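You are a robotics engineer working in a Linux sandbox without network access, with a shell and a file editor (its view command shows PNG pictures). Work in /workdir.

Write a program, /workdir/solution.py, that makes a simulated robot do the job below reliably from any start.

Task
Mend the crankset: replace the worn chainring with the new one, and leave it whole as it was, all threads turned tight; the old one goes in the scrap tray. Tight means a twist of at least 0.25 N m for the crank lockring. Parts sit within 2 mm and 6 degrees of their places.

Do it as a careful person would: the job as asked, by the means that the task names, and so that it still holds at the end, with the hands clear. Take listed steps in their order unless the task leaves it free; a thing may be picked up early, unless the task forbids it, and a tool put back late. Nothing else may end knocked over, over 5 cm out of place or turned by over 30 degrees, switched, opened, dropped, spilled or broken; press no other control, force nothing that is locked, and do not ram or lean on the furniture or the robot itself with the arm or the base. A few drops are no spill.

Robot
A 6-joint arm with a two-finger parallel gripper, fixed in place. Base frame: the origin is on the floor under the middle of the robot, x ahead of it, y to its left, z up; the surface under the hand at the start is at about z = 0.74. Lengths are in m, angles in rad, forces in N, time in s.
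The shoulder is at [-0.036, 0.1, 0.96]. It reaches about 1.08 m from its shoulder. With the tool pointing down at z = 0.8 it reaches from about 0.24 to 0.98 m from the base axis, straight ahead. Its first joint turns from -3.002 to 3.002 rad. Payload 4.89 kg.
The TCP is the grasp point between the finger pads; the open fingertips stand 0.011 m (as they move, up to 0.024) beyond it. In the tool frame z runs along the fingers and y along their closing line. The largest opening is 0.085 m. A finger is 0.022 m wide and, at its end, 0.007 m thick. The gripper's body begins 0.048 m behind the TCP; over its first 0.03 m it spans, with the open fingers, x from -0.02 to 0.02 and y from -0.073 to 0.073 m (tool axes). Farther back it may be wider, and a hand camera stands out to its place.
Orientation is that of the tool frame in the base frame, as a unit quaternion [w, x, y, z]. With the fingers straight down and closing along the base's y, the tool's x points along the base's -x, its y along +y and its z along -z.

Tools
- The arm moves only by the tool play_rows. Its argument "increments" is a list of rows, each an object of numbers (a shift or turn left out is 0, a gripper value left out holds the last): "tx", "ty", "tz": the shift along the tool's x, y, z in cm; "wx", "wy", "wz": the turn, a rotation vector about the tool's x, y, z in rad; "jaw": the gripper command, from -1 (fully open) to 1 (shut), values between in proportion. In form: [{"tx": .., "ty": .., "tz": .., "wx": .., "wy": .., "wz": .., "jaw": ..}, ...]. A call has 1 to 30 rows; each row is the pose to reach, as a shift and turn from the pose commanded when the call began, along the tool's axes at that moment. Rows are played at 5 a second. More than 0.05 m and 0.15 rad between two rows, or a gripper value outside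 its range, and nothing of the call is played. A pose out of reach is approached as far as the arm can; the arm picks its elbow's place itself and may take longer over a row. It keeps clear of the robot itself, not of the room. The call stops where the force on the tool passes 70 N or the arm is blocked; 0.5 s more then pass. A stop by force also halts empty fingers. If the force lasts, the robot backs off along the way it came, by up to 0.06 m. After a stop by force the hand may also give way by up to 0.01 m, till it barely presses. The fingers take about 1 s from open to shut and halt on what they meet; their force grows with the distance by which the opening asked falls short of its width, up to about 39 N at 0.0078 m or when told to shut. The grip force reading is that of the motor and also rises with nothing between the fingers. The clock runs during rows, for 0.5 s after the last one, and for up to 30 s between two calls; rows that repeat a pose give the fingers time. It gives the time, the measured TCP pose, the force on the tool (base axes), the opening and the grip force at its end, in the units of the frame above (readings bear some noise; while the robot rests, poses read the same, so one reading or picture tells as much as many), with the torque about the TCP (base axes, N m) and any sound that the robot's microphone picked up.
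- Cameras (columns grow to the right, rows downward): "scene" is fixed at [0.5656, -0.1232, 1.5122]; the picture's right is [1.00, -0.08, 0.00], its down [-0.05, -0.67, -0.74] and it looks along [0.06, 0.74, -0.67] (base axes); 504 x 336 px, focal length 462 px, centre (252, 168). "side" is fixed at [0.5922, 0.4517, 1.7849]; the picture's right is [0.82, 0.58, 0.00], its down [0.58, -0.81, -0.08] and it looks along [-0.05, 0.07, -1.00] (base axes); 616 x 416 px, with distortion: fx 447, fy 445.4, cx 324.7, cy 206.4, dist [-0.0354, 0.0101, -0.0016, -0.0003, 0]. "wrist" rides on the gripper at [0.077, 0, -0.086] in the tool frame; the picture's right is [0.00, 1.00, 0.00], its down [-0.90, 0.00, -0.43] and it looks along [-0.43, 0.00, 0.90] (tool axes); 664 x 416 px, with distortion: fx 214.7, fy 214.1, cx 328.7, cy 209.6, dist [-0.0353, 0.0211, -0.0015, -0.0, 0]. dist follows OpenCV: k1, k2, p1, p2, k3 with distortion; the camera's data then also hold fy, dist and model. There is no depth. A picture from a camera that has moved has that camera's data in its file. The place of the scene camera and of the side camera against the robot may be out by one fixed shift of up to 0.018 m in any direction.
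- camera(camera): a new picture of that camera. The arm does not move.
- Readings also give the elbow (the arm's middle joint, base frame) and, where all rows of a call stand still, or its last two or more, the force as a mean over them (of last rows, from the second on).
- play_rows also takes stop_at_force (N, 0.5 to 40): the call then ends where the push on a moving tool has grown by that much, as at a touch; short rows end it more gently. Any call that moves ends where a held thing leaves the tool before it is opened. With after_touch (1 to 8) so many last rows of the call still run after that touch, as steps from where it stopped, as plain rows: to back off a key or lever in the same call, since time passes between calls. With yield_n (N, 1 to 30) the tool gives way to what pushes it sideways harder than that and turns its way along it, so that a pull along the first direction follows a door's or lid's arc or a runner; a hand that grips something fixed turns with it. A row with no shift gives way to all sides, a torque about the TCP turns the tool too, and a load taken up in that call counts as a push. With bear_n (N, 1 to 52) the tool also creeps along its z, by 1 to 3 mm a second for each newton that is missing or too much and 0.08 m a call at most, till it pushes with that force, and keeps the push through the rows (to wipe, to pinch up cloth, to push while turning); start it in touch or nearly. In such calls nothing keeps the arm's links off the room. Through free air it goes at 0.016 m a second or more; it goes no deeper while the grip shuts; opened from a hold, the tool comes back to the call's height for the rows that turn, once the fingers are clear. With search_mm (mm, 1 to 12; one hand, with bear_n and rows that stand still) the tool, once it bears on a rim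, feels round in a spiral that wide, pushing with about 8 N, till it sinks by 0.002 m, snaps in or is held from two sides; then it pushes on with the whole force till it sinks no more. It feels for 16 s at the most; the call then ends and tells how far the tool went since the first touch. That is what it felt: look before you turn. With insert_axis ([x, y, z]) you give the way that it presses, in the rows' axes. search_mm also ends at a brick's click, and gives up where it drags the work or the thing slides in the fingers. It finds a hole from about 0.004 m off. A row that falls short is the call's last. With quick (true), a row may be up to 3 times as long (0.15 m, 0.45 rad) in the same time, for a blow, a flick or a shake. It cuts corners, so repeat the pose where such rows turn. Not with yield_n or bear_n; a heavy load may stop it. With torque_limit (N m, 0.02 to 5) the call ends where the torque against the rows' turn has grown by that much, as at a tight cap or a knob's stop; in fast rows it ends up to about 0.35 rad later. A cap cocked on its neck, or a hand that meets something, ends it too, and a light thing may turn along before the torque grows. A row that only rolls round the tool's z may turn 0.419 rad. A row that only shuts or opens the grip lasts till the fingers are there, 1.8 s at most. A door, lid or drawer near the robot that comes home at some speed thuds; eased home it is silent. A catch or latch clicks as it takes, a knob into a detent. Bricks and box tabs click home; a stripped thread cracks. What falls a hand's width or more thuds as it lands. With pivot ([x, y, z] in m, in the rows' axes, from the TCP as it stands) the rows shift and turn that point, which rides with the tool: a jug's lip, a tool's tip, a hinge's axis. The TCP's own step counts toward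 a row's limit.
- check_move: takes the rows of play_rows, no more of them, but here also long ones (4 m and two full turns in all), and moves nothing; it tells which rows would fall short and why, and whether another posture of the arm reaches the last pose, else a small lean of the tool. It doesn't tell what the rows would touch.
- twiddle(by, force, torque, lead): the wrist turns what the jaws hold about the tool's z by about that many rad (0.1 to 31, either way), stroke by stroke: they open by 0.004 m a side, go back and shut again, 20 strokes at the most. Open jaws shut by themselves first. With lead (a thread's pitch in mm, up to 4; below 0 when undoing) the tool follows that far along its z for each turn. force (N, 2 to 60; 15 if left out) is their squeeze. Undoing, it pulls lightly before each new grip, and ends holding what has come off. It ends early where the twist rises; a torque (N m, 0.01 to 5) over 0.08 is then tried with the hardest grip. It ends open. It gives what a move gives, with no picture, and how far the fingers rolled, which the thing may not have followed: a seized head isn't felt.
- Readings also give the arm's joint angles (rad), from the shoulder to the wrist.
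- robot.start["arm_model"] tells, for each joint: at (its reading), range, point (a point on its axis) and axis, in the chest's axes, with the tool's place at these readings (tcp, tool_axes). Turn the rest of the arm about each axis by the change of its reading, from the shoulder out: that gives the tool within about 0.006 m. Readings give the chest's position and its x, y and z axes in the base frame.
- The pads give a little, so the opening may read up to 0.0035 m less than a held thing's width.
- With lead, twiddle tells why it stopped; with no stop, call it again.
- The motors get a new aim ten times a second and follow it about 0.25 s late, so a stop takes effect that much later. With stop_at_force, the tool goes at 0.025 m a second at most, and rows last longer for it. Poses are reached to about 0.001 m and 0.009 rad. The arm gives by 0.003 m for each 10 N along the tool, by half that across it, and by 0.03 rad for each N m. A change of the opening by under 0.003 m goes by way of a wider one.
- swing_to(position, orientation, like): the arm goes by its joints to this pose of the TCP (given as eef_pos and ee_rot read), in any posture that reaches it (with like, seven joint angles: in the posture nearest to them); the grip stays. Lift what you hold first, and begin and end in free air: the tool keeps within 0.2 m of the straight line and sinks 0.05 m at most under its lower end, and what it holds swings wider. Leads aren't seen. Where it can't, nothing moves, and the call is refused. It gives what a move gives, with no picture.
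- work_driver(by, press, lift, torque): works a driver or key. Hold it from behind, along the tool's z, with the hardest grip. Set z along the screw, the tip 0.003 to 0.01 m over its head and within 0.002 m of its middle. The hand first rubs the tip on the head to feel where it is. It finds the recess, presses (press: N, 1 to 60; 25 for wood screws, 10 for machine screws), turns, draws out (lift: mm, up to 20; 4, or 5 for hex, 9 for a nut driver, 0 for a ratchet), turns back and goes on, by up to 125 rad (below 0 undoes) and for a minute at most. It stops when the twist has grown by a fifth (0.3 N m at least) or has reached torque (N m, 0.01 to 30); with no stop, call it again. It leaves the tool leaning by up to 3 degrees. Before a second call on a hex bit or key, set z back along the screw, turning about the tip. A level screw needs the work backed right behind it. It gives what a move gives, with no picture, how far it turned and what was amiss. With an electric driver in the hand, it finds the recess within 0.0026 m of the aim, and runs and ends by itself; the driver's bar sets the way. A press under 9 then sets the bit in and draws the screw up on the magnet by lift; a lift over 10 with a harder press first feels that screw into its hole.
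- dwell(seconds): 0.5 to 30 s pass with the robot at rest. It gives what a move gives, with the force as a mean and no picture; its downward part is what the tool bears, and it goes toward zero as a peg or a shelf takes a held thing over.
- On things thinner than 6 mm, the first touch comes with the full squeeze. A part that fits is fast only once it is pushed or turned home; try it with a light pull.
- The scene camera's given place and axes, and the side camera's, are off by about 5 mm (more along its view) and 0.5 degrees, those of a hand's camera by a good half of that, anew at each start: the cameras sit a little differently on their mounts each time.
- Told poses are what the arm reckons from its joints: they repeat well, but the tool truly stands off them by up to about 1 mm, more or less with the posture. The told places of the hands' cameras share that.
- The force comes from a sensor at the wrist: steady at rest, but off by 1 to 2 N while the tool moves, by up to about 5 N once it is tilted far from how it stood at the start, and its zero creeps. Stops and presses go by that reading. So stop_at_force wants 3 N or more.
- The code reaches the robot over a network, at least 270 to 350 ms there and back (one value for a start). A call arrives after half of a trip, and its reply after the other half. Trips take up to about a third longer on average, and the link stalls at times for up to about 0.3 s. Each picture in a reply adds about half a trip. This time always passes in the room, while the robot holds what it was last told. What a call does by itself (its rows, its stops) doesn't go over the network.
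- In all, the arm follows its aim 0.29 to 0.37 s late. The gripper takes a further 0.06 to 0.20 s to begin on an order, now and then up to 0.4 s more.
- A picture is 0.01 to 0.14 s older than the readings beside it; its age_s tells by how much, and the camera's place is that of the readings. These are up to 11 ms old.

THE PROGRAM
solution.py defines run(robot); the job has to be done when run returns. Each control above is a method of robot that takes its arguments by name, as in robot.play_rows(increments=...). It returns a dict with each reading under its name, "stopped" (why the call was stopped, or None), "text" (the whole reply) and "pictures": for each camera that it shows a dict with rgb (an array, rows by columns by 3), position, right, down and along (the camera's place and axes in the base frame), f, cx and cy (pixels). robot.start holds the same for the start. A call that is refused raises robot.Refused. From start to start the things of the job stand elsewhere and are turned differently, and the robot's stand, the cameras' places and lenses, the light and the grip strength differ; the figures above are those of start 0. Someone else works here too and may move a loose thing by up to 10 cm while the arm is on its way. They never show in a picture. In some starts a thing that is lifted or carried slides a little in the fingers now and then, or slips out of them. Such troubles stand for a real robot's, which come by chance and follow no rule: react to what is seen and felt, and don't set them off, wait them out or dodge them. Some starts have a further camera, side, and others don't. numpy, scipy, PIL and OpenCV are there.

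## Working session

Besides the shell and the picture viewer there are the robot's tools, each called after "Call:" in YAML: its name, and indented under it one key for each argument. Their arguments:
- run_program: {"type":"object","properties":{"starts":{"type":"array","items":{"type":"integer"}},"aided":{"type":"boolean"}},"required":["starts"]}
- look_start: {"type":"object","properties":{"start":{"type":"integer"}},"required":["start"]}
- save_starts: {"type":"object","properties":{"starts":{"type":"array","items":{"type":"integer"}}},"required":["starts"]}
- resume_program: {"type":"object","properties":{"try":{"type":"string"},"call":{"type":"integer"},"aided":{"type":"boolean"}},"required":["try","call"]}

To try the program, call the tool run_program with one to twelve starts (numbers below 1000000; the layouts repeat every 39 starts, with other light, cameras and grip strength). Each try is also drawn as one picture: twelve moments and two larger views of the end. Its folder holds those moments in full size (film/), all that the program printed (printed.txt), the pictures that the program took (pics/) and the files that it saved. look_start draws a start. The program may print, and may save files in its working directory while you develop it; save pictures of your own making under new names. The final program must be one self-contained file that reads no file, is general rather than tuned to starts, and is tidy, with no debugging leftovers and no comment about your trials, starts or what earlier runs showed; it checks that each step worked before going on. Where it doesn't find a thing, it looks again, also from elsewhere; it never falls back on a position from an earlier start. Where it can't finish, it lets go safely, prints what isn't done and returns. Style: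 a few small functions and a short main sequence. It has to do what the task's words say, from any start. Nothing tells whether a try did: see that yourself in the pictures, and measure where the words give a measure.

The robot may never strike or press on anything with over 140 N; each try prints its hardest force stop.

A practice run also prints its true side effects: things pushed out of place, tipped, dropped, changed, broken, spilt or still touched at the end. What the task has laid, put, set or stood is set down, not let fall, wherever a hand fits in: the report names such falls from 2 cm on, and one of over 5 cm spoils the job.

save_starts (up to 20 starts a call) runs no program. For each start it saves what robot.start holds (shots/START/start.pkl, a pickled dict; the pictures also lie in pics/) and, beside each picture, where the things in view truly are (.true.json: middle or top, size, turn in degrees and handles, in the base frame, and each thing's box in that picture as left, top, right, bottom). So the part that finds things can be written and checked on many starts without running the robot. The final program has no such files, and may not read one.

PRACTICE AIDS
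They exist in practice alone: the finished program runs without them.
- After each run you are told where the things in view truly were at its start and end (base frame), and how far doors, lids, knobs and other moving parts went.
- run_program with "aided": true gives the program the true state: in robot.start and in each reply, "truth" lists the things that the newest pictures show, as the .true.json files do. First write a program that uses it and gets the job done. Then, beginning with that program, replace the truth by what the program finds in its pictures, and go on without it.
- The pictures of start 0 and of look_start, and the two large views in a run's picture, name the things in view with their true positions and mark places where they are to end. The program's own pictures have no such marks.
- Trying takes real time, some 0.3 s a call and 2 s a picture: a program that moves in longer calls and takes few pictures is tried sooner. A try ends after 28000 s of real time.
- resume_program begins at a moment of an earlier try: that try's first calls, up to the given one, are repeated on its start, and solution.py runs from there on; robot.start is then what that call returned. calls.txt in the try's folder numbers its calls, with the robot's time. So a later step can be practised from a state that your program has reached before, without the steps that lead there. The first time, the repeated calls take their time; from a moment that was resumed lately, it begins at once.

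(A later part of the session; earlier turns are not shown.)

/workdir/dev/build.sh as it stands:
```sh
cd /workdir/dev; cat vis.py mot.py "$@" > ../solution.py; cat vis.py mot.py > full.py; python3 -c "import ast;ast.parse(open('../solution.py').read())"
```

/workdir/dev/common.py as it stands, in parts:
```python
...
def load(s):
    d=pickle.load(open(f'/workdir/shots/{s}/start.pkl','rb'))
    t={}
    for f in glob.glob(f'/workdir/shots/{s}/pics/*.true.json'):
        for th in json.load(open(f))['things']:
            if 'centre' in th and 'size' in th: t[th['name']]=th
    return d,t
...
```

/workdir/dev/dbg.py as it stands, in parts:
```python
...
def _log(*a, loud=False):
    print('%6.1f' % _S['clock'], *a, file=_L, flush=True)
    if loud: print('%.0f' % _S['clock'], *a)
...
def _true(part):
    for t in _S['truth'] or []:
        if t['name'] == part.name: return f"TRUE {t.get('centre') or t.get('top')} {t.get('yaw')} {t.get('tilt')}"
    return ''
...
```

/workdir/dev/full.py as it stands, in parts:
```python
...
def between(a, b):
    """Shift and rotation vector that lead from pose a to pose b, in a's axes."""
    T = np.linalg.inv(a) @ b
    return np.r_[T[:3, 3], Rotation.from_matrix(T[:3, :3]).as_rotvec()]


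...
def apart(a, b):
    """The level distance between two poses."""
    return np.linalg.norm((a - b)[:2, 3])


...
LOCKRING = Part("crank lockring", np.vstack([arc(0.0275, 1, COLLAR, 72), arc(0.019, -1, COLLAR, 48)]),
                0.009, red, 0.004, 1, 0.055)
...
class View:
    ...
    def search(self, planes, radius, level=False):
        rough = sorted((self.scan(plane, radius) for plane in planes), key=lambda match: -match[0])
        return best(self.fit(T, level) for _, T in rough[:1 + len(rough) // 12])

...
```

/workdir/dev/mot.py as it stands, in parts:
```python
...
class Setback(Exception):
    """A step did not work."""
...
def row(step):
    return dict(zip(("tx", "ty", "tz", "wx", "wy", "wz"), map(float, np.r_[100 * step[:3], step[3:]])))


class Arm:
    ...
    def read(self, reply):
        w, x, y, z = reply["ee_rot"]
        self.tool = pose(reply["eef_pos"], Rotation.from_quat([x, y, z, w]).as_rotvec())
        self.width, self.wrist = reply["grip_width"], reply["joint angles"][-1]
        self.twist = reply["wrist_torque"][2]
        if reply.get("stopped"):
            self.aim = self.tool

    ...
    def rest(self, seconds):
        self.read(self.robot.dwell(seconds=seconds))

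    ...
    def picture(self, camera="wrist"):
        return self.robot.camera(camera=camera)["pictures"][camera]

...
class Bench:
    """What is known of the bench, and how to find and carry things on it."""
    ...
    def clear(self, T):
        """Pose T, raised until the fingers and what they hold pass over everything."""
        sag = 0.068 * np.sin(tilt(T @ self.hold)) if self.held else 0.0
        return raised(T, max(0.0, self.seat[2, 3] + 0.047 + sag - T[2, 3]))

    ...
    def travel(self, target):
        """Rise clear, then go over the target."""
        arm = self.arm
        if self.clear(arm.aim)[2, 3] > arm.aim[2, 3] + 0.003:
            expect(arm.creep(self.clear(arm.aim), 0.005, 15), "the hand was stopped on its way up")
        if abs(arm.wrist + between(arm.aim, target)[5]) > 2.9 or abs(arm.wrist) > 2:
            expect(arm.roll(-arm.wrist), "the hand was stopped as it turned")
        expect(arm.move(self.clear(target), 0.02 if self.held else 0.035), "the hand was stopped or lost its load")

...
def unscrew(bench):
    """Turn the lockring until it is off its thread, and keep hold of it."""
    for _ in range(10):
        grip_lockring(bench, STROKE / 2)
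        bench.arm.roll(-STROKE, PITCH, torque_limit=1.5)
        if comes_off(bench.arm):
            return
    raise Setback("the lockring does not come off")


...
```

Call:
run_program:
  starts: [109,113,114]
  aided: true

```text
start 109: the program ran to its end; ended at 860 s after 487 calls; force stops 0; side effects: none; picture: runs/028_start109/film.png
truly, at the start (base frame, m): new chainring middle [0.681, 0.426, 0.789], turned -38.0 degrees; crank lockring middle [0.651, 0.622, 0.806], turned -45.0 degrees; worn chainring middle [0.651, 0.622, 0.8], turned -45.0 degrees; scrap tray top [0.502, 0.757, 0.744], turned -45.0 degrees
truly, at the end (base frame, m): new chainring middle [0.651, 0.622, 0.8], turned -45.0 degrees; crank lockring middle [0.651, 0.622, 0.806], turned -176.0 degrees; worn chainring middle [0.501, 0.756, 0.746], turned -37.0 degrees; scrap tray top [0.502, 0.757, 0.744], turned -45.0 degrees; ring stand middle [0.681, 0.426, 0.767], turned -38.0 degrees; scrap tray middle [0.502, 0.757, 0.755], turned -45.0 degrees
(no side) 327 upside_down False TRUE [0.651, 0.622, 0.81] -37.0 0
#263 Setback: the lockring was upside down and had to be turned over.
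#279 Setback: the crank lockring is no longer there.
550 upside_down True TRUE [0.65, 0.622, 0.807] 24.0 180
#391 Setback: the lockring was upside down and had to be turned over.
726 upside_down False TRUE [0.651, 0.622, 0.81] -152.0 0
The lockring is tightened to 0.54 N m.
The crankset is mended.

start 113: the program ran to its end; ended at 835 s after 468 calls; force stops 0; side effects: none; picture: runs/028_start113/film.png
truly, at the start (base frame, m): new chainring middle [0.697, 0.417, 0.789], turned -35.0 degrees; crank lockring middle [0.473, 0.658, 0.806], turned -45.0 degrees; worn chainring middle [0.473, 0.658, 0.8], turned -45.0 degrees; scrap tray top [0.325, 0.792, 0.744], turned -45.0 degrees; ring stand middle [0.697, 0.417, 0.767], turned -35.0 degrees
truly, at the end (base frame, m): new chainring middle [0.474, 0.658, 0.8], turned -44.0 degrees; crank lockring middle [0.473, 0.658, 0.806], turned -3.0 degrees; worn chainring middle [0.325, 0.791, 0.746], turned -22.0 degrees; scrap tray top [0.325, 0.792, 0.744], turned -45.0 degrees; scrap tray middle [0.325, 0.792, 0.755], turned -45.0 degrees; ring stand middle [0.697, 0.417, 0.767], turned -35.0 degrees
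(no side) 324 upside_down False TRUE [0.473, 0.658, 0.81] -35.0 0
#260 Setback: the lockring was upside down and had to be turned over.
519 upside_down True TRUE [0.473, 0.657, 0.807] -125.0 180
#366 Setback: the lockring was upside down and had to be turned over.
695 upside_down False TRUE [0.473, 0.658, 0.81] 18.0 0
The lockring is tightened to 0.41 N m.
The crankset is mended.

start 114: the program ran to its end; ended at 928 s after 561 calls; force stops 0; side effects: none; picture: runs/028_start114/film.png
truly, at the start (base frame, m): new chainring middle [0.671, 0.488, 0.789], turned -81.0 degrees; crank lockring middle [0.473, 0.729, 0.806], turned -45.0 degrees; worn chainring middle [0.473, 0.729, 0.8], turned -45.0 degrees; scrap tray top [0.325, 0.863, 0.744], turned -45.0 degrees
truly, at the end (base frame, m): new chainring middle [0.474, 0.729, 0.8], turned -45.0 degrees; crank lockring middle [0.473, 0.729, 0.806], turned 105.0 degrees; worn chainring middle [0.325, 0.864, 0.746], turned -21.0 degrees; scrap tray top [0.325, 0.863, 0.744], turned -45.0 degrees; scrap tray middle [0.325, 0.863, 0.755], turned -45.0 degrees; ring stand middle [0.671, 0.488, 0.767], turned -81.0 degrees
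(no side) #179 Setback: the crank lockring is no longer there.
334 upside_down False TRUE [0.473, 0.729, 0.81] -33.0 0
#282 Setback: the lockring was upside down and had to be turned over.
#305 Setback: the crank lockring is not in the fingers.
558 upside_down True TRUE [0.473, 0.729, 0.807] -131.0 180
#377 Setback: the hand was stopped as it turned.
628 upside_down True TRUE [0.473, 0.729, 0.807] 91.0 180
#463 Setback: the lockring was upside down and had to be turned over.
795 upside_down False TRUE [0.473, 0.729, 0.81] 130.0 0
The lockring is tightened to 0.54 N m.
The crankset is mended.
```

```bash
cd /workdir/runs; grep -v "search\|shot" 028_start109/log.txt | grep -B24 "SETBACK #263" | cut -c1-200; echo;  grep -v "search\|shot" 028_start114/log.txt | grep -B8 -A3 "SETBACK #377" | cut -c1-200; echo; grep -v "search\|shot" 028_start113/log.txt | grep -B16 "twist_tight" | cut -c1-200
python3 - <<'EOF'
import pickle
from PIL import Image
import numpy as np
S=[s for s in pickle.load(open('028_start109/shots.pkl','rb')) if 'tip_onto' in s['by']][:4]
W=Image.new('RGB',(1168,832))
for i,s in enumerate(S): W.paste(Image.fromarray(np.uint8(s['pic']['rgb'])),((i%2)*664,(i//2)*416))
W.save('/tmp/m.png')
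EOF
```

```text
 383.1 remove_lockring () = None 
 385.7    #238 5 {'tx': 3.41, 'ty': 0.02, 'tz': 1.36, 'wy': -0.52} -> [0.4891, 0.4637, 0.8471] F [-0.6, -1.5, 0.9] T 0.05 w 0.0851 0.0 j -0.157  
 387.3    #239 1 {'jaw': -0.53} -> [0.4892, 0.4637, 0.8468] F [-0.2, -1.8, 1.1] T 0.07 w 0.0653 0.0 j -0.157  
 391.3    #240 15 {'tz': 7.24} -> [0.5153, 0.4887, 0.7848] F [-0.6, -2.0, 1.1] T 0.08 w 0.0653 0.0 j -0.147  
 394.5    #242 8 {'tx': 0.11, 'tz': 2.26} -> [0.5227, 0.4957, 0.7647] F [-0.6, -2.2, 0.6] T 0.1 w 0.0653 0.1 j -0.152  
 396.1    #243 1 {} -> [0.5226, 0.4955, 0.7648] F [-0.8, -1.9, 1.1] T 0.06 w 0.0548 36.9 j -0.152  
 399.8    #244 13 {'tx': -1.84, 'tz': -3.19} -> [0.5227, 0.4955, 0.8009] F [-0.5, -1.5, -0.5] T 0.03 w 0.0548 36.9 j -0.152  
 404.4    #245 18 {'tx': 0.25, 'ty': 1.94, 'tz': 1.52, 'wx': 0.44, 'wy': 1.22, 'wz': -1.65} -> [0.5133, 0.5138, 0.7862] F [-0.4, -2.3, 3.6] T 0.32 w 0.0548 36.6 j -1.182  
 405.8    #246 2 {'tx': -0.38, 'tz': 0.23} -> [0.5136, 0.5137, 0.7825] F [-0.5, -2.7, 3.3] T 0.34 w 0.0548 36.5 j -1.197  
 409.2    #247 12 {'tx': -0.97, 'tz': 0.56} -> [0.513, 0.5136, 0.7728] F [-0.5, -1.8, 4.9] T 0.3 w 0.0548 37.1 j -1.197 in row 12: the force on the tool changed by as much  
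 410.9    #248 1 {'jaw': -0.53} -> [0.513, 0.5136, 0.7729] F [-0.4, -1.7, 4.2] T 0.25 w 0.0657 0.1 j -1.197  
 410.9 tip_onto <[526.8 499.3 769.1] h-46.5 t[-39.4  41.6]> TRUE [0.531, 0.503, 0.767] 44.0 90
 416.2    #251 12 {'tx': 2.14, 'tz': 2.05, 'wy': -1.4} -> [0.5329, 0.4931, 0.7803] F [-0.8, 1.5, -0.7] T 0.01 w 0.0657 0.0 j -1.848  
 417.8    #252 1 {} -> [0.5324, 0.4926, 0.7806] F [-0.5, 1.6, -0.2] T 0.04 w 0.0545 36.9 j -1.857  
 419.8    #253 5 {'tx': -0.43, 'tz': -1.17} -> [0.5321, 0.4926, 0.7926] F [-0.1, 1.0, -1.4] T -0.01 w 0.0545 36.6 j -1.857  
 423.2    #254 12 {'tx': -1.71, 'ty': 0.03, 'tz': 0.69, 'wy': 1.4} -> [0.5194, 0.5062, 0.7926] F [-0.3, -2.5, 2.5] T 0.32 w 0.0545 37.3 j -1.21  
 426.3    #255 10 {'tx': -2.41, 'tz': 1.38} -> [0.5194, 0.5059, 0.7645] F [-0.5, -2.1, 3.8] T 0.29 w 0.0545 37.3 j -1.223  
 428.8    #256 11 {'tx': -0.95, 'tz': 0.54} -> [0.5195, 0.506, 0.7595] F [-0.5, -2.5, 4.4] T 0.35 w 0.0545 36.9 j -1.223 in row 8: the force on the tool changed by as much a 
 430.5    #257 1 {'jaw': -0.53} -> [0.5195, 0.506, 0.7595] F [-0.7, -2.7, 4.3] T 0.37 w 0.0657 0.1 j -1.223  
 430.5 tip_onto <[526.8 499.3 746.1] h-46.5 t[ 6.7 -7. ]> TRUE [0.527, 0.499, 0.744] 20.0 180
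 432.8    #260 1 {'jaw': -0.53} -> [0.5195, 0.506, 0.7595] F [-0.5, -2.7, 3.8] T 0.34 w 0.0657 0.0 j -1.223  
 439.8    #261 30 {'tz': -14.68} -> [0.4315, 0.5988, 0.8324] F [-0.3, -2.3, 2.9] T 0.28 w 0.0657 0.1 j -0.946  
 442.9    #262 6 {'tz': -2.9} -> [0.4144, 0.6169, 0.8462] F [-0.4, -2.3, 3.5] T 0.3 w 0.0657 0.0 j -0.902  
 444.6    #263 1 {'jaw': -1.0} -> [0.4148, 0.6165, 0.8468] F [-0.7, -2.6, 3.6] T 0.36 w 0.0851 0.1 j -0.895  
 444.6 SETBACK #263 the lockring was upside down and had to be turned over

 575.8    #371 8 {'tz': 2.38} -> [0.4732, 0.7283, 0.8236] F [-0.5, -0.3, -0.4] T 0.02 w 0.0651 0.1 j 2.791  
 577.3    #372 1 {} -> [0.4733, 0.7283, 0.824] F [0.2, -0.3, -0.2] T 0.01 w 0.0543 42.0 j 2.8  
 581.1    #373 14 {'tz': -0.09, 'wz': -5.6} -> [0.4733, 0.7287, 0.8241] F [0.0, -0.1, -1.0] T 0.03 w 0.0543 42.0 j -2.805  
 582.6    #374 3 {'tz': -0.3} -> [0.4733, 0.7286, 0.8273] F [0.1, -0.5, -1.3] T 0.02 w 0.0543 41.8 j -2.803  
 582.6 comes_off () = True hold <[ 0.2 -0.  13.8] h70.8 t[-0.3 -0.1]> <[473.4 728.7 813.5] h-39.0 t[-0.3  0.2]> TRUE [0.474, 0.729, 0.806] -132.0 180
 584.5    #375 5 {'tz': -1.96} -> [0.4735, 0.7286, 0.8472] F [0.3, -0.2, -1.2] T 0.03 w 0.0543 41.5 j -2.803  
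 584.5 see_hold () = None hold <[ 0.4 -0.  17.1] h79.4 t[ 1.4 -0.9]> <[473.8 728.8 830.1] h-47.6 t[0.7 1.8]> TRUE [0.474, 0.729, 0.83] -171.0 180
 587.8    #377 8 {'wz': 2.8} -> [0.4735, 0.7286, 0.8472] F [0.4, -0.3, -0.5] T 0.03 w 0.0431 0.0 j -0.405 in row 8: the held thing left the tool; the commande 
 587.8 SETBACK #377 the hand was stopped as it turned
 589.6    #378 1 {} -> [0.4734, 0.7286, 0.8473] F [0.0, 0.0, -0.8] T 0.03 w 0.0431 0.0 j -0.405  
 591.3    #379 1 {'jaw': -0.53} -> [0.4734, 0.7286, 0.8473] F [0.1, -0.4, -0.8] T 0.03 w 0.0651 0.0 j -0.405  
 592.4    #380 1 {} -> [0.4735, 0.7286, 0.8473] F [0.1, -0.3, -0.6] T 0.03 w 0.0651 0.0 j -0.405  

 798.6    #446 2 {'wz': -0.78} -> [0.4745, 0.6577, 0.8473] F [0.2, 0.6, -0.3] T -0.01 w 0.0648 0.0 j -0.503  
 801.2    #447 8 {'tz': 2.34} -> [0.4747, 0.6578, 0.8233] F [-0.2, -0.1, -0.1] T 0.0 w 0.0648 0.2 j -0.501  
 803.1    #448 1 {} -> [0.4746, 0.6578, 0.8235] F [-0.3, 0.3, 0.0] T 0.02 w 0.0547 27.4 j -0.503  
 804.3    #449 1 {'wz': 0.08} -> [0.4746, 0.6578, 0.8235] F [-1.7, -0.4, 0.4] T 0.31 w 0.0547 27.5 j -0.435  
 805.5    #450 1 {'wz': 0.08} -> [0.4746, 0.6578, 0.8234] F [0.4, -0.6, -0.4] T 0.4 w 0.0547 28.2 j -0.358  
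 806.8    #451 1 {'wz': 0.08} -> [0.4746, 0.6578, 0.8234] F [0.4, -0.4, 0.0] T 0.48 w 0.0547 27.4 j -0.281  
 808.0    #452 1 {'wz': 0.08} -> [0.4746, 0.6578, 0.8233] F [-1.0, -0.1, -0.6] T 0.4 w 0.0547 28.1 j -0.195  
 809.3    #453 1 {'wz': 0.08} -> [0.4746, 0.6578, 0.8233] F [-0.6, 0.1, 0.1] T 0.21 w 0.0547 27.5 j -0.112  
 810.6    #454 1 {'wz': 0.08} -> [0.4746, 0.6578, 0.8234] F [-1.0, 0.0, 0.5] T 0.32 w 0.0543 28.1 j -0.038  
 811.9    #455 1 {'wz': 0.08} -> [0.4746, 0.6578, 0.8234] F [0.3, -0.5, -0.6] T 0.5 w 0.0547 28.5 j 0.04  
 813.1    #456 1 {'wz': 0.08} -> [0.4746, 0.6577, 0.8234] F [0.2, -0.2, -0.2] T 0.34 w 0.0547 27.9 j 0.122  
 814.4    #457 1 {'wz': 0.08} -> [0.4746, 0.6577, 0.8234] F [-0.5, -0.5, -0.5] T 0.33 w 0.0547 27.7 j 0.202  
 815.6    #458 1 {'wz': 0.08} -> [0.4746, 0.6577, 0.8233] F [-0.6, -0.4, 0.3] T 0.48 w 0.0547 27.7 j 0.278  
 817.3    #459 1 {'jaw': -0.53} -> [0.4745, 0.6577, 0.8233] F [0.3, -0.3, 0.2] T -0.01 w 0.0648 0.0 j 0.298  
 819.3    #460 5 {'tz': -2.36} -> [0.4745, 0.6573, 0.8473] F [-0.4, -0.3, -0.1] T 0.0 w 0.0648 0.0 j 0.298  
 821.0    #461 1 {'jaw': -1.0} -> [0.4745, 0.6574, 0.8473] F [-0.9, -0.3, -0.1] T -0.01 w 0.0851 0.1 j 0.298  
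 821.0 twist_tight () = None 
```

View /tmp/m.png

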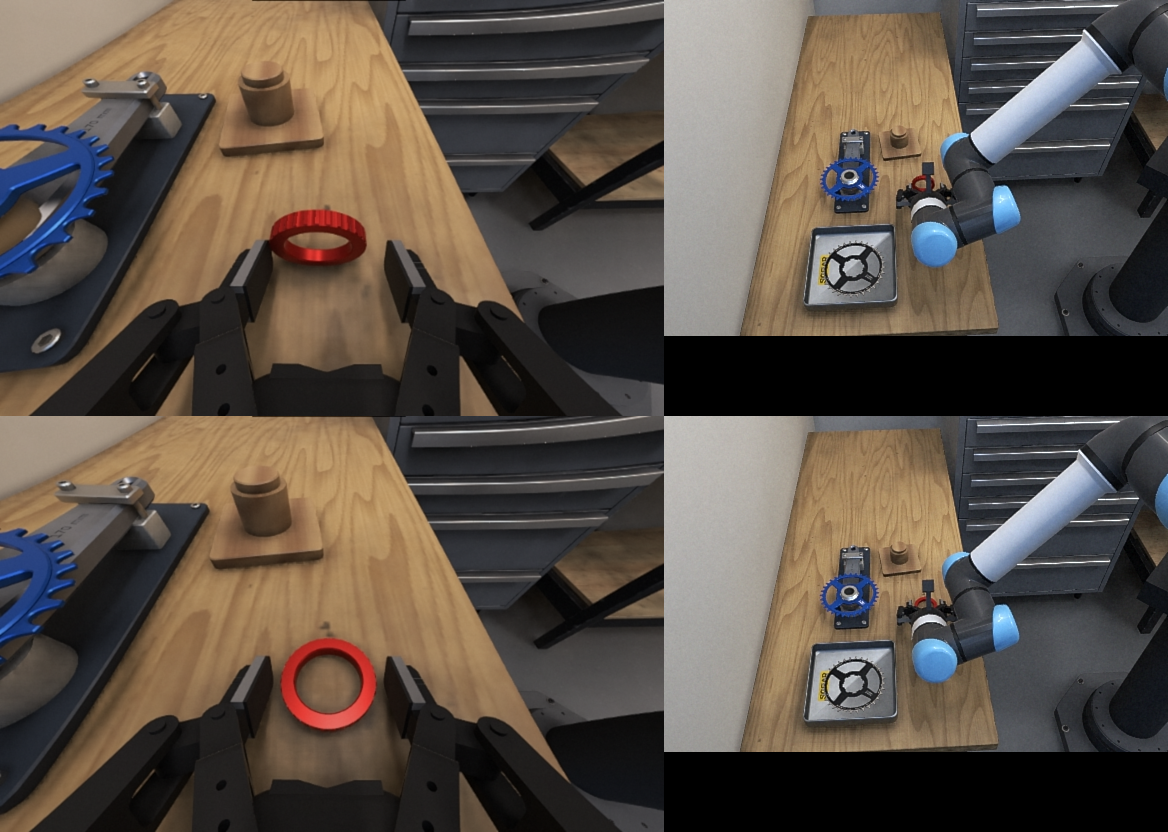

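```bash
cd /workdir/dev && sed -i 's/    for _ in range(10):\n        try/XX/' mot.py && python3 - <<'EOF'
def sub(f,a,b):
    s=open(f).read(); assert s.count(a)==1,(f,a,s.count(a)); open(f,'w').write(s.replace(a,b))
sub('mot.py','''    for _ in range(10):
        try:''','''    for _ in range(14):
        try:''')
sub('mot.py','"the hand was stopped as it turned"','"the hand was stopped or lost its load as it turned"')
EOF
cat > dbg5.py <<'EOF'

_tr = Bench.travel; _drops = [0]; _rng = np.random.default_rng()
def _travel(self, target):
    arm = self.arm
    if self.held is LOCKRING and apart(target, self.seat) < 0.02 and apart(arm.aim, self.seat) > 0.1 and _drops[0] < 4:
        _drops[0] += 1
        way = between(arm.aim, self.clear(target)); L = np.linalg.norm(way[:3]); n = int(max(L / 0.02, np.linalg.norm(way[3:]) / .12)) + 1
        d = _rng.uniform(0.05, 0.15)
        rows = [dict(row(s), **({'jaw': -1.0} if L - np.linalg.norm(s[:3]) < d + 0.02 else {})) for s in np.linspace(way / n, way, n)]
        arm.read(arm.robot.play_rows(increments=rows[:30])); arm.aim = arm.tool
        arm.rest(3); arm.picture(); t = _true(LOCKRING)
        if not t: arm.picture('scene'); t = _true(LOCKRING)
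        _log('DROP %.3f' % d, t, loud=True)
        raise Setback('test')
    _tr(self, target)
Bench.travel = _travel
EOF
sh build.sh dbg.py dbg5.py
```

```text
(no output)
```

Call:
run_program:
  starts: [115,116,117,118,119,120,121,122,123,124]
  aided: true

```text
start 115: the program ran to its end; ended at 661 s after 416 calls; force stops 0; side effects: none; picture: runs/029_start115/film.png
truly, at the start (base frame, m): new chainring middle [0.833, 0.322, 0.789], turned -27.0 degrees; crank lockring middle [0.651, 0.622, 0.806], turned -45.0 degrees; worn chainring middle [0.651, 0.622, 0.8], turned -45.0 degrees; scrap tray top [0.502, 0.757, 0.744], turned -45.0 degrees; top tool chest drawer middle [0.673, -0.319, 0.872], slid to 0.0 (shut 0.0, open 0.375); tool box middle [0.728, -0.374, 1.022], turned -135.0 degrees; second tool chest drawer middle [0.673, -0.319, 0.779], slid to 0.0 (shut 0.0, open 0.375); third tool chest drawer middle [0.673, -0.319, 0.685], slid to 0.0 (shut 0.0, open 0.375)
truly, at the end (base frame, m): new chainring middle [0.651, 0.622, 0.8], turned -45.0 degrees; crank lockring middle [0.651, 0.622, 0.806], turned -28.0 degrees; worn chainring middle [0.502, 0.756, 0.746], turned -34.0 degrees; scrap tray top [0.502, 0.757, 0.744], turned -45.0 degrees; scrap tray middle [0.502, 0.757, 0.755], turned -45.0 degrees; ring stand middle [0.833, 0.322, 0.767], turned -27.0 degrees
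truly, parts that move: top tool chest drawer slides from 0 (shut) to 375 (open) mm: 0 at the start, 0 to 0 on the way, 0 at the end; second tool chest drawer slides from 0 (shut) to 375 (open) mm: 0 at the start, 0 to 0 on the way, 0 at the end; third tool chest drawer slides from 0 (shut) to 375 (open) mm: 0 at the start, 0 to 0 on the way, 0 at the end
292 DROP 0.077 TRUE [0.574, 0.548, 0.744] -40.0 0
#189 Setback: test.
334 EXTRA {'heard': 'thud'}
338 DROP 0.105 TRUE [0.584, 0.558, 0.744] -37.0 0
#220 Setback: test.
385 DROP 0.142 TRUE [0.6, 0.569, 0.744] -36.0 0
#252 Setback: test.
#276 Setback: the crank lockring is no longer there.
452 EXTRA {'heard': 'thud'}
456 DROP 0.075 TRUE [0.553, 0.589, 0.744] -30.0 0
#305 Setback: test.
The lockring is tightened to 0.44 N m.
The crankset is mended.

start 116: the program ran to its end; ended at 823 s after 494 calls; force stops 0; side effects: none; picture: runs/029_start116/film.png
truly, at the start (base frame, m): new chainring middle [0.802, 0.433, 0.789], turned -47.0 degrees; crank lockring middle [0.58, 0.622, 0.806], turned -45.0 degrees; worn chainring middle [0.58, 0.622, 0.8], turned -45.0 degrees; scrap tray top [0.431, 0.757, 0.744], turned -45.0 degrees; ring stand middle [0.802, 0.433, 0.767], turned -47.0 degrees
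truly, at the end (base frame, m): new chainring middle [0.58, 0.622, 0.8], turned -45.0 degrees; crank lockring middle [0.58, 0.622, 0.806], turned -93.0 degrees; worn chainring middle [0.432, 0.757, 0.746], turned -30.0 degrees; scrap tray top [0.431, 0.757, 0.744], turned -45.0 degrees; scrap tray middle [0.431, 0.757, 0.755], turned -45.0 degrees; ring stand middle [0.802, 0.433, 0.767], turned -47.0 degrees
295 DROP 0.057 TRUE [0.532, 0.573, 0.744] -35.0 0
#192 Setback: test.
345 DROP 0.061 TRUE [0.489, 0.531, 0.744] -54.0 180
#224 Setback: test.
388 EXTRA {'heard': 'thud'}
391 DROP 0.091 TRUE [0.498, 0.54, 0.744] -49.0 180
#255 Setback: test.
438 DROP 0.064 TRUE [0.53, 0.575, 0.744] -43.0 180
#286 Setback: test.
#397 Setback: the lockring was upside down and had to be turned over.
The lockring is tightened to 0.57 N m.
The crankset is mended.

start 117: the program ran to its end; ended at 689 s after 415 calls; force stops 0; side effects: none; picture: runs/029_start117/film.png
truly, at the start (base frame, m): new chainring middle [0.822, 0.389, 0.789], turned -30.0 degrees; crank lockring middle [0.58, 0.622, 0.806], turned -45.0 degrees; worn chainring middle [0.58, 0.622, 0.8], turned -45.0 degrees; scrap tray top [0.431, 0.757, 0.744], turned -45.0 degrees
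truly, at the end (base frame, m): new chainring middle [0.58, 0.622, 0.8], turned -45.0 degrees; crank lockring middle [0.58, 0.622, 0.806], turned -102.0 degrees; worn chainring middle [0.431, 0.757, 0.746], turned -29.0 degrees; scrap tray top [0.431, 0.757, 0.744], turned -45.0 degrees; scrap tray middle [0.431, 0.757, 0.755], turned -45.0 degrees; ring stand middle [0.822, 0.389, 0.767], turned -30.0 degrees
(no side) #182 Setback: the crank lockring is no longer there.
330 DROP 0.085 TRUE [0.53, 0.533, 0.744] -33.0 0
#211 Setback: test.
374 EXTRA {'heard': 'thud'}
378 DROP 0.082 TRUE [0.534, 0.539, 0.744] -38.0 0
#243 Setback: test.
427 DROP 0.128 TRUE [0.532, 0.54, 0.744] -40.0 0
#275 Setback: test.
477 DROP 0.070 TRUE [0.529, 0.541, 0.744] -38.0 0
#307 Setback: test.
The lockring is tightened to 0.50 N m.
The crankset is mended.

start 118: the program ran to its end; ended at 681 s after 408 calls; force stops 0; side effects: none; picture: runs/029_start118/film.png
truly, at the start (base frame, m): new chainring middle [0.795, 0.504, 0.789], turned -49.0 degrees; crank lockring middle [0.544, 0.587, 0.806], turned -45.0 degrees; worn chainring middle [0.544, 0.587, 0.8], turned -45.0 degrees; scrap tray top [0.396, 0.721, 0.744], turned -45.0 degrees; left catch middle [0.62, -0.252, 1.078], turned to 0.1 degrees (shut 0.0, open 70.0); top tool chest drawer middle [0.567, -0.354, 0.872], slid to 0.0 (shut 0.0, open 0.375)
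truly, at the end (base frame, m): new chainring middle [0.545, 0.587, 0.8], turned -45.0 degrees; crank lockring middle [0.544, 0.587, 0.806], turned -100.0 degrees; worn chainring middle [0.396, 0.72, 0.746], turned -28.0 degrees; scrap tray top [0.396, 0.721, 0.744], turned -45.0 degrees; scrap tray middle [0.396, 0.721, 0.755], turned -45.0 degrees; ring stand middle [0.795, 0.504, 0.767], turned -49.0 degrees
truly, parts that move: left catch turns from 0 (shut) to 70 (open) degrees: 0.1 at the start, 0.1 to 0.1 on the way, 0.1 at the end; top tool chest drawer slides from 0 (shut) to 375 (open) mm: 0 at the start, 0 to 0 on the way, 0 at the end
(no side) 296 EXTRA {'heard': 'thud'}
300 DROP 0.112 TRUE [0.443, 0.477, 0.744] -37.0 0
#186 Setback: test.
349 DROP 0.117 TRUE [0.444, 0.478, 0.744] -38.0 0
#217 Setback: test.
398 DROP 0.078 TRUE [0.471, 0.507, 0.744] -50.0 0
#248 Setback: test.
#272 Setback: the crank lockring is no longer there.
473 DROP 0.143 TRUE [0.438, 0.46, 0.744] -32.0 0
#301 Setback: test.
The lockring is tightened to 0.56 N m.
The crankset is mended.

start 119: the program ran to its end; ended at 967 s after 580 calls; force stops 0; side effects: none; picture: runs/029_start119/film.png
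truly, at the start (base frame, m): new chainring middle [0.675, 0.478, 0.789], turned -64.0 degrees; crank lockring middle [0.473, 0.729, 0.806], turned -45.0 degrees; worn chainring middle [0.473, 0.729, 0.8], turned -45.0 degrees; scrap tray top [0.325, 0.863, 0.744], turned -45.0 degrees
truly, at the end (base frame, m): new chainring middle [0.473, 0.728, 0.8], turned -46.0 degrees; crank lockring middle [0.473, 0.729, 0.806], turned 10.0 degrees; worn chainring middle [0.325, 0.862, 0.746], turned -20.0 degrees; scrap tray top [0.325, 0.863, 0.744], turned -45.0 degrees; scrap tray middle [0.325, 0.863, 0.755], turned -45.0 degrees; ring stand middle [0.675, 0.478, 0.767], turned -64.0 degrees
(no side) 279 DROP 0.108 TRUE [0.412, 0.632, 0.744] -40.0 0
#186 Setback: test.
322 DROP 0.099 TRUE [0.415, 0.636, 0.744] -42.0 0
#217 Setback: test.
367 DROP 0.133 TRUE [0.418, 0.64, 0.744] -44.0 0
#248 Setback: test.
411 DROP 0.050 TRUE [0.41, 0.63, 0.744] -25.0 180
#279 Setback: test.
#405 Setback: the lockring does not get tight.
#483 Setback: the lockring was upside down and had to be turned over.
The lockring is tightened to 0.50 N m.
The crankset is mended.

start 120: the program ran to its end; ended at 820 s after 497 calls; force stops 0; side effects: none; picture: runs/029_start120/film.png
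truly, at the start (base frame, m): new chainring middle [0.617, 0.263, 0.789], turned -65.0 degrees; crank lockring middle [0.474, 0.587, 0.806], turned -45.0 degrees; worn chainring middle [0.474, 0.587, 0.8], turned -45.0 degrees; scrap tray top [0.325, 0.721, 0.744], turned -45.0 degrees; ring stand middle [0.617, 0.263, 0.767], turned -65.0 degrees
truly, at the end (base frame, m): new chainring middle [0.474, 0.587, 0.8], turned -45.0 degrees; crank lockring middle [0.474, 0.587, 0.806], turned -96.0 degrees; worn chainring middle [0.326, 0.722, 0.746], turned -24.0 degrees; scrap tray top [0.325, 0.721, 0.744], turned -45.0 degrees; scrap tray middle [0.325, 0.721, 0.755], turned -45.0 degrees; ring stand middle [0.617, 0.263, 0.767], turned -65.0 degrees
292 DROP 0.086 TRUE [0.411, 0.509, 0.744] -32.0 0
#189 Setback: test.
335 EXTRA {'heard': 'thud'}
339 DROP 0.098 TRUE [0.408, 0.507, 0.744] -30.0 0
#221 Setback: test.
382 EXTRA {'heard': 'thud'}
386 DROP 0.096 TRUE [0.408, 0.51, 0.744] -29.0 0
#253 Setback: test.
434 DROP 0.059 TRUE [0.395, 0.496, 0.744] -52.0 180
#285 Setback: test.
#395 Setback: the lockring was upside down and had to be turned over.
The lockring is tightened to 0.41 N m.
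The crankset is mended.

start 121: the program ran to its end; ended at 644 s after 396 calls; force stops 0; side effects: none; picture: runs/029_start121/film.png
truly, at the start (base frame, m): new chainring middle [0.535, 0.424, 0.789], turned -39.0 degrees; crank lockring middle [0.438, 0.693, 0.806], turned -45.0 degrees; worn chainring middle [0.438, 0.693, 0.8], turned -45.0 degrees; scrap tray top [0.29, 0.827, 0.744], turned -45.0 degrees; ring stand middle [0.535, 0.424, 0.767], turned -39.0 degrees
truly, at the end (base frame, m): new chainring middle [0.438, 0.693, 0.8], turned -44.0 degrees; crank lockring middle [0.438, 0.693, 0.806], turned -8.0 degrees; worn chainring middle [0.29, 0.826, 0.746], turned -14.0 degrees; scrap tray top [0.29, 0.827, 0.744], turned -45.0 degrees; scrap tray middle [0.29, 0.827, 0.755], turned -45.0 degrees; ring stand middle [0.535, 0.424, 0.767], turned -39.0 degrees
290 EXTRA {'heard': 'thud'}
294 DROP 0.073 TRUE [0.383, 0.607, 0.744] -36.0 0
#189 Setback: test.
342 DROP 0.128 TRUE [0.382, 0.606, 0.744] -38.0 0
#221 Setback: test.
390 DROP 0.080 TRUE [0.382, 0.613, 0.744] -33.0 0
#253 Setback: test.
439 DROP 0.106 TRUE [0.382, 0.616, 0.744] -33.0 0
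#285 Setback: test.
The lockring is tightened to 0.40 N m.
The crankset is mended.

start 122: the program ran to its end; ended at 1042 s after 671 calls; force stops 0; side effects: none; picture: runs/029_start122/film.png
truly, at the start (base frame, m): new chainring middle [0.822, 0.549, 0.789], turned -79.0 degrees; crank lockring middle [0.58, 0.693, 0.806], turned -45.0 degrees; worn chainring middle [0.58, 0.693, 0.8], turned -45.0 degrees; scrap tray top [0.431, 0.827, 0.744], turned -45.0 degrees
truly, at the end (base frame, m): new chainring middle [0.58, 0.693, 0.8], turned -45.0 degrees; crank lockring middle [0.58, 0.693, 0.806], turned 19.0 degrees; worn chainring middle [0.431, 0.828, 0.746], turned -28.0 degrees; scrap tray top [0.431, 0.827, 0.744], turned -45.0 degrees; scrap tray middle [0.431, 0.827, 0.755], turned -45.0 degrees; ring stand middle [0.822, 0.549, 0.767], turned -79.0 degrees
#123 Setback: the hand was stopped or lost its load.
#155 Setback: the worn chainring caught or slipped.
393 DROP 0.061 TRUE [0.533, 0.635, 0.744] -39.0 0
#271 Setback: test.
443 DROP 0.068 TRUE [0.514, 0.618, 0.744] -39.0 0
#303 Setback: test.
490 DROP 0.051 TRUE [0.499, 0.602, 0.744] -47.0 180
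#335 Setback: test.
533 EXTRA {'heard': 'thud'}
536 DROP 0.144 TRUE [0.501, 0.602, 0.744] -48.0 180
#366 Setback: test.
#441 Setback: the hand was stopped or lost its load as it turned.
728 EXTRA {'heard': 'thud'}
#489 Setback: the crank lockring is not in the fingers.
#561 Setback: the hand was stopped or lost its load.
The lockring is tightened to 0.51 N m.
The crankset is mended.

start 123: the program ran to its end; ended at 654 s after 414 calls; force stops 0; side effects: none; picture: runs/029_start123/film.png
truly, at the start (base frame, m): new chainring middle [0.559, 0.427, 0.789], turned -17.0 degrees; crank lockring middle [0.438, 0.693, 0.806], turned -45.0 degrees; worn chainring middle [0.438, 0.693, 0.8], turned -45.0 degrees; scrap tray top [0.29, 0.827, 0.744], turned -45.0 degrees; ring stand middle [0.559, 0.427, 0.767], turned -17.0 degrees
truly, at the end (base frame, m): new chainring middle [0.438, 0.693, 0.8], turned -43.0 degrees; crank lockring middle [0.438, 0.693, 0.806], turned -36.0 degrees; worn chainring middle [0.29, 0.827, 0.746], turned -14.0 degrees; scrap tray top [0.29, 0.827, 0.744], turned -45.0 degrees; scrap tray middle [0.29, 0.827, 0.755], turned -45.0 degrees; ring stand middle [0.559, 0.427, 0.767], turned -17.0 degrees
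(no side) 289 DROP 0.073 TRUE [0.378, 0.602, 0.744] -39.0 0
#189 Setback: test.
333 DROP 0.138 TRUE [0.385, 0.611, 0.744] -41.0 0
#220 Setback: test.
#244 Setback: the crank lockring is no longer there.
404 DROP 0.075 TRUE [0.383, 0.65, 0.744] -37.0 0
#273 Setback: test.
454 DROP 0.083 TRUE [0.36, 0.632, 0.744] -35.0 0
#305 Setback: test.
The lockring is tightened to 0.58 N m.
The crankset is mended.

start 124: the program ran to its end; ended at 646 s after 411 calls; force stops 0; side effects: none; picture: runs/029_start124/film.png
truly, at the start (base frame, m): new chainring middle [0.813, 0.458, 0.789], turned -37.0 degrees; crank lockring middle [0.58, 0.622, 0.806], turned -45.0 degrees; worn chainring middle [0.58, 0.622, 0.8], turned -45.0 degrees; scrap tray top [0.431, 0.757, 0.744], turned -45.0 degrees
truly, at the end (base frame, m): new chainring middle [0.58, 0.622, 0.8], turned -45.0 degrees; crank lockring middle [0.58, 0.622, 0.806], turned -48.0 degrees; worn chainring middle [0.431, 0.757, 0.746], turned -30.0 degrees; scrap tray top [0.431, 0.757, 0.744], turned -45.0 degrees; scrap tray middle [0.431, 0.757, 0.755], turned -45.0 degrees; ring stand middle [0.813, 0.458, 0.767], turned -37.0 degrees
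284 DROP 0.086 TRUE [0.51, 0.549, 0.744] -36.0 0
#189 Setback: test.
330 DROP 0.069 TRUE [0.524, 0.564, 0.744] -34.0 0
#221 Setback: test.
#245 Setback: the crank lockring is no longer there.
400 DROP 0.065 TRUE [0.506, 0.598, 0.744] -49.0 0
#274 Setback: test.
444 EXTRA {'heard': 'thud'}
448 DROP 0.135 TRUE [0.495, 0.584, 0.744] -48.0 0
#306 Setback: test.
The lockring is tightened to 0.50 N m.
The crankset is mended.
```

```bash
cd /workdir/runs; grep -v "search\|shot" 029_start119/log.txt | awk '/SETBACK #279/{c++} c==1' | grep -A22 " lower " | head -32 | cut -c1-200; echo;  grep -v "search\|shot" 029_start122/log.txt | grep -B16 -A12 "SETBACK #489" | cut -c1-200; grep -h "feel_lockring" 02[789]*/log.txt | awk '{print $5}' | sort | uniq -c | tr '\n' ';'
```

```text
 461.3 lower  = -0.0041 hold <[ 4.9  0.2 20.7] h-176.0 t[-15.9  -0. ]> <[474.2 729.6 806.4] h53.0 t[-0.4 -0.5]> TRUE [0.473, 0.728, 0.808] 19.0 179
 463.4    #321 1 {'jaw': -0.53} -> [0.4736, 0.7285, 0.8279] F [0.2, 0.4, 0.3] T 0.01 w 0.0657 0.1 j -0.103  
 465.4    #322 5 {'tz': -2.02} -> [0.4699, 0.7235, 0.8475] F [0.2, -0.3, 0.3] T 0.01 w 0.0657 0.0 j -0.103  
 467.0    #323 1 {'jaw': -1.0} -> [0.4699, 0.7236, 0.8477] F [0.3, -0.2, 0.0] T 0.02 w 0.0852 0.1 j -0.103  
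 468.8    #325 3 {'tx': -2.33, 'ty': -0.1, 'tz': -0.78, 'wy': 0.29} -> [0.4819, 0.7402, 0.861] F [0.5, -0.4, 0.1] T 0.0 w 0.0852 0.0 j -0.098  
 468.8 confirm (crank lockring, <[474.2 729.6 806.4] h53.0 t[-0.4 -0.5]>) = True TRUE [0.473, 0.728, 0.807] 19.0 180
 468.8 find (crank lockring) = <[472.9 727.6 808.9] h53.0 t[0.5 1. ]> TRUE [0.473, 0.728, 0.807] 19.0 180
 468.8 on_thread (<[472.9 727.6 808.9] h53.0 t[0.5 1. ]>) = True 
 468.8 set_lockring () = None 
 470.4    #327 1 {} -> [0.4821, 0.7403, 0.8615] F [0.3, 0.3, -0.1] T 0.0 w 0.0852 0.0 j -0.098  
 471.5    #328 1 {'jaw': -1.0} -> [0.4821, 0.7403, 0.8615] F [0.5, 0.0, 0.0] T 0.0 w 0.0852 0.0 j -0.098  
 473.4    #329 1 {'jaw': 0.11} -> [0.4821, 0.7403, 0.8615] F [0.6, 0.1, -0.1] T 0.0 w 0.0384 0.1 j -0.098  
 475.9    #330 8 {'tx': 1.42, 'ty': 0.09, 'tz': 1.55} -> [0.4735, 0.7286, 0.8464] F [0.5, 0.7, 0.3] T 0.02 w 0.0384 0.0 j -0.099  
 480.1    #331 28 {'tz': 2.72} -> [0.4733, 0.7282, 0.8337] F [1.1, 0.5, 0.7] T 0.04 w 0.0384 0.1 j -0.099 in row 17: the force on the tool changed by as much  
 480.1 feel_lockring () = -0.0001 
 481.6    #332 3 {'tz': -1.33} -> [0.4735, 0.7282, 0.8473] F [0.9, 0.3, 0.1] T -0.02 w 0.0384 0.1 j -0.099  
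 482.7    #333 1 {'tx': -0.05, 'ty': 0.02} -> [0.474, 0.7292, 0.8469] F [0.4, 0.2, 0.3] T -0.01 w 0.0384 0.1 j -0.099  
 484.2    #334 1 {'jaw': -0.53} -> [0.474, 0.7292, 0.847] F [0.7, 0.1, 0.2] T -0.01 w 0.0653 0.1 j -0.099  
 485.3    #335 1 {'wz': 0.1} -> [0.4733, 0.7296, 0.8471] F [0.9, 0.4, 0.3] T 0.01 w 0.0653 0.0 j -0.003  
 487.8    #336 8 {'tx': 0.02, 'tz': 2.33} -> [0.4734, 0.7287, 0.8236] F [0.7, -0.3, 0.4] T 0.02 w 0.0653 0.0 j -0.003  
 489.3    #337 1 {} -> [0.4735, 0.7291, 0.8246] F [1.7, 0.6, 1.9] T 0.0 w 0.0549 37.8 j -0.005  
 490.8    #338 3 {'tz': -0.3} -> [0.4735, 0.7292, 0.8263] F [1.0, 0.3, -0.6] T 0.01 w 0.0549 37.3 j -0.005  
 491.9    #339 1 {'tz': 0.3} -> [0.4737, 0.7289, 0.8243] F [0.4, 0.0, 2.6] T 0.04 w 0.0549 37.9 j -0.005  
--
 716.9 lower  = 0.0000 hold <[-1.7  0.1 19.1] h79.6 t[3.4 0.1]> <[384.2 590.5 744.6] h157.3 t[-1.1 -0.7]> TRUE [0.384, 0.59, 0.745] 34.0 179
 719.0    #456 1 {'jaw': -0.53} -> [0.3837, 0.5897, 0.7639] F [1.8, 0.5, 0.8] T 0.0 w 0.0657 0.1 j -0.126  
 723.3    #457 17 {'tz': -8.34} -> [0.3852, 0.5928, 0.8472] F [1.6, 0.1, 0.5] T 0.0 w 0.0657 0.1 j -0.124  
 724.8    #458 1 {'jaw': -1.0} -> [0.3853, 0.5928, 0.8472] F [1.7, 0.3, 0.2] T -0.01 w 0.0852 0.0 j -0.124  
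 726.2    #460 1 {'tx': 2.01, 'ty': -0.15, 'tz': -1.35, 'wy': -0.04} -> [0.3756, 0.5756, 0.8615] F [1.4, 0.3, 0.4] T 0.01 w 0.0852 0.1 j -0.131  
 726.2 confirm (crank lockring, <[384.2 590.5 744.6] h157.3 t[-1.1 -0.7]>) = True TRUE [0.384, 0.59, 0.744] 34.0 180
 726.2 find (crank lockring) = <[383.9 589.9 747.4] h157.3 t[0.5 0.8]> TRUE [0.384, 0.59, 0.744] 34.0 180
 726.2 remove_lockring () = None 

 704.5 confirm (crank lockring, <[579.5 692.9 813.5] h-0.0 t[-0. -0.]>) = True TRUE [0.58, 0.693, 0.806] -151.0 180
 704.5 find (crank lockring) = <[579.6 692.9 809.1] h-0.0 t[0.5 1.1]> TRUE [0.58, 0.693, 0.806] -151.0 180
 704.5 on_thread (<[579.6 692.9 809.1] h-0.0 t[0.5 1.1]>) = True 
 706.2    #479 1 {'tx': 1.25, 'ty': 0.08, 'tz': 0.6} -> [0.579, 0.6933, 0.8474] F [0.4, -0.1, 0.5] T 0.04 w 0.0852 0.0 j -0.105  
 708.2    #480 1 {'jaw': -0.53} -> [0.5791, 0.6933, 0.8475] F [0.2, -0.2, 0.6] T 0.04 w 0.0653 0.1 j -0.105  
 710.7    #481 8 {'wz': 2.9} -> [0.5792, 0.6932, 0.8474] F [-0.3, -0.1, 0.2] T 0.05 w 0.0653 0.1 j 2.805  
 713.3    #482 8 {'ty': 0.03, 'tz': 2.34} -> [0.5794, 0.6934, 0.8242] F [0.0, -0.4, 0.4] T 0.04 w 0.0653 0.0 j 2.801  
 714.8    #483 1 {} -> [0.5794, 0.6933, 0.8245] F [0.3, -0.1, 1.2] T 0.05 w 0.0549 33.6 j 2.801  
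 718.6    #484 14 {'tz': -0.09, 'wz': -5.6} -> [0.5797, 0.6934, 0.8245] F [0.0, 0.0, 0.4] T 0.04 w 0.0549 33.8 j -2.796  
 720.1    #485 3 {'tz': -0.3} -> [0.5798, 0.6934, 0.8278] F [-0.3, 0.2, -0.3] T 0.03 w 0.0549 34.0 j -2.794  
 720.1 comes_off () = True hold <[-0.   0.4 13.9] h63.8 t[-0.2 -0.1]> <[579.9 692.9 813.9] h-39.4 t[-0.1  0.2]> TRUE [0.58, 0.693, 0.806] -151.0 180
 722.1    #486 5 {'tz': -1.94} -> [0.5797, 0.6932, 0.8476] F [-0.3, 0.0, 0.0] T 0.04 w 0.0549 33.4 j -2.794  
 722.1 see_hold () = None hold <[ 0.2 -0.  17.1] h72.4 t[ 1.1 -0.3]> <[579.8 693.2 830.5] h-48.0 t[1.  0.9]> TRUE [0.58, 0.693, 0.829] 170.0 180
 725.1    #488 7 {'wz': 2.79} -> [0.5797, 0.6932, 0.8473] F [-0.2, 0.0, 0.0] T 0.04 w 0.0549 33.9 j -0.009  
 727.9    #489 9 {'tx': 16.37, 'ty': -1.63, 'tz': 0.07, 'wy': 0.02, 'wz': -0.1} -> [0.4739, 0.567, 0.8467] F [0.1, 0.1, 0.4] T 0.04 w 0.0472 1.4 j -0.122  {'heard': 'thud'}
 727.9 EXTRA {'heard': 'thud'}
 727.9 SETBACK #489 the crank lockring is not in the fingers
 729.8    #490 1 {} -> [0.474, 0.5673, 0.8467] F [0.0, 0.2, 0.4] T 0.04 w 0.0432 0.0 j -0.122  
 731.3    #491 1 {'jaw': -0.53} -> [0.474, 0.5673, 0.8467] F [-0.1, 0.0, 0.3] T 0.04 w 0.0653 0.1 j -0.122  
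 732.5    #492 1 {'tz': -0.04} -> [0.474, 0.5673, 0.8467] F [0.2, 0.1, 0.4] T 0.04 w 0.0653 0.1 j -0.122  
 734.1    #493 1 {'jaw': -1.0} -> [0.474, 0.5673, 0.8467] F [-0.2, 0.0, 0.2] T 0.04 w 0.0852 0.0 j -0.122  
 736.4    #495 5 {'tx': -17.1, 'tz': -0.95, 'wy': -0.02} -> [0.5837, 0.6989, 0.8534] F [-0.1, -0.1, -0.2] T 0.04 w 0.0852 0.0 j -0.105  
 736.4 confirm (new chainring, <[579.7 693.5 800.9] h-45.3 t[0.2 0.4]>) = True TRUE [0.58, 0.693, 0.8] -45.0 0
 736.4 find (new chainring) = <[579.7 693.5 800.6] h-44.9 t[0.3 0.5]> TRUE [0.58, 0.693, 0.8] -45.0 0
 736.4 on_splines (<[579.7 693.5 800.6] h-44.9 t[0.3 0.5]>) = True 
 736.4 fit_new_chainring () = None 
 739.6    #498 5 {'tx': 15.15, 'ty': -0.02, 'tz': 0.08} -> [0.4872, 0.5814, 0.8527] F [-0.1, 0.0, 0.3] T 0.04 w 0.0852 0.0 j -0.126  
 743.3    #501 9 {'tx': 3.73, 'ty': -3.0, 'tz': -0.06, 'wz': -1.0} -> [0.4864, 0.5341, 0.8532] F [-0.1, 0.3, 0.4] T 0.05 w 0.0852 0.1 j -1.173  
 743.3 confirm (crank lockring, <[473.7 566.9 829.6] h157.5 t[ 0.1 -0.2]>) = True TRUE [0.475, 0.567, 0.744] 13.0 180
      5 -0.0000;     13 -0.0001;      9 -0.0002;      5 -0.0003;      1 -0.0004;      1 -0.0005;      1 -0.0008;      1 -0.0009;      1 -0.0022;      1 -0.0025;      1 -0.0027;     10 0.0000;     10 0.0001;      4 0.0002;      2 0.0003;      2 0.0004;      1 0.0013;      2 0.0025;      1 0.0026;      1 0.0032;      1 0.0037;      1 0.0038;      7 0.0039;      4 0.0040;      5 0.0041;      3 0.0042;      1 0.0043;      1 0.0058;      1 0.0063;      1 0.0064;      1 0.0101;
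```

```bash
cd /workdir/runs; python3 - <<'EOF'
import re,glob,collections
mv=collections.Counter(); fe=collections.Counter()
for f in sorted(glob.glob('01[4-9]*/log.txt')+glob.glob('02*/log.txt')):
    L=[l for l in open(f) if 'shot' not in l]
    for i,l in enumerate(L):
        if re.search(r"#\d+ 3 \{'tz': -0.3\}",l):
            z=lambda s: float(re.search(r'-> \[\S+, \S+, (\S+)\]',s)[1])
            fz=float(re.search(r'F \[\S+, \S+, (\S+)\]',l)[1])
            try: d=round((z(l)-z(L[i-1]))*1000,1)
            except Exception: continue
            mv[d]+=1
            if 0.9<d<2.3: print(f[:12],d,fz,L[i+1][7:26],L[i+2][7:26])
        if 'set_lockring' in l and f>'027':
            n=next(x for x in L[i:] if 'feel_lockring' in x); fe[n.split()[-1]]+=1
print(sorted(mv.items())); print(sorted(fe.items()))
EOF
```

```text
028_start109 2.2 -0.8 comes_off () = True    #331 1 {'jaw': -
029_start119 1.7 -0.6    #339 1 {'tz': 0. comes_off () = Fals
[(0.0, 206), (0.1, 82), (1.7, 1), (2.2, 1), (2.4, 3), (2.5, 6), (2.6, 2), (2.7, 9), (2.8, 6), (2.9, 10), (3.0, 17), (3.1, 13), (3.2, 10), (3.3, 5), (3.4, 2), (3.5, 1), (3.6, 5), (3.7, 1), (3.8, 2), (4.0, 1), (4.1, 1)]
[('-0.0000', 1), ('-0.0001', 5), ('-0.0003', 2), ('0.0000', 2), ('0.0001', 1), ('0.0037', 1), ('0.0038', 1), ('0.0039', 7), ('0.0040', 4), ('0.0041', 5), ('0.0042', 3), ('0.0043', 1)]
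```

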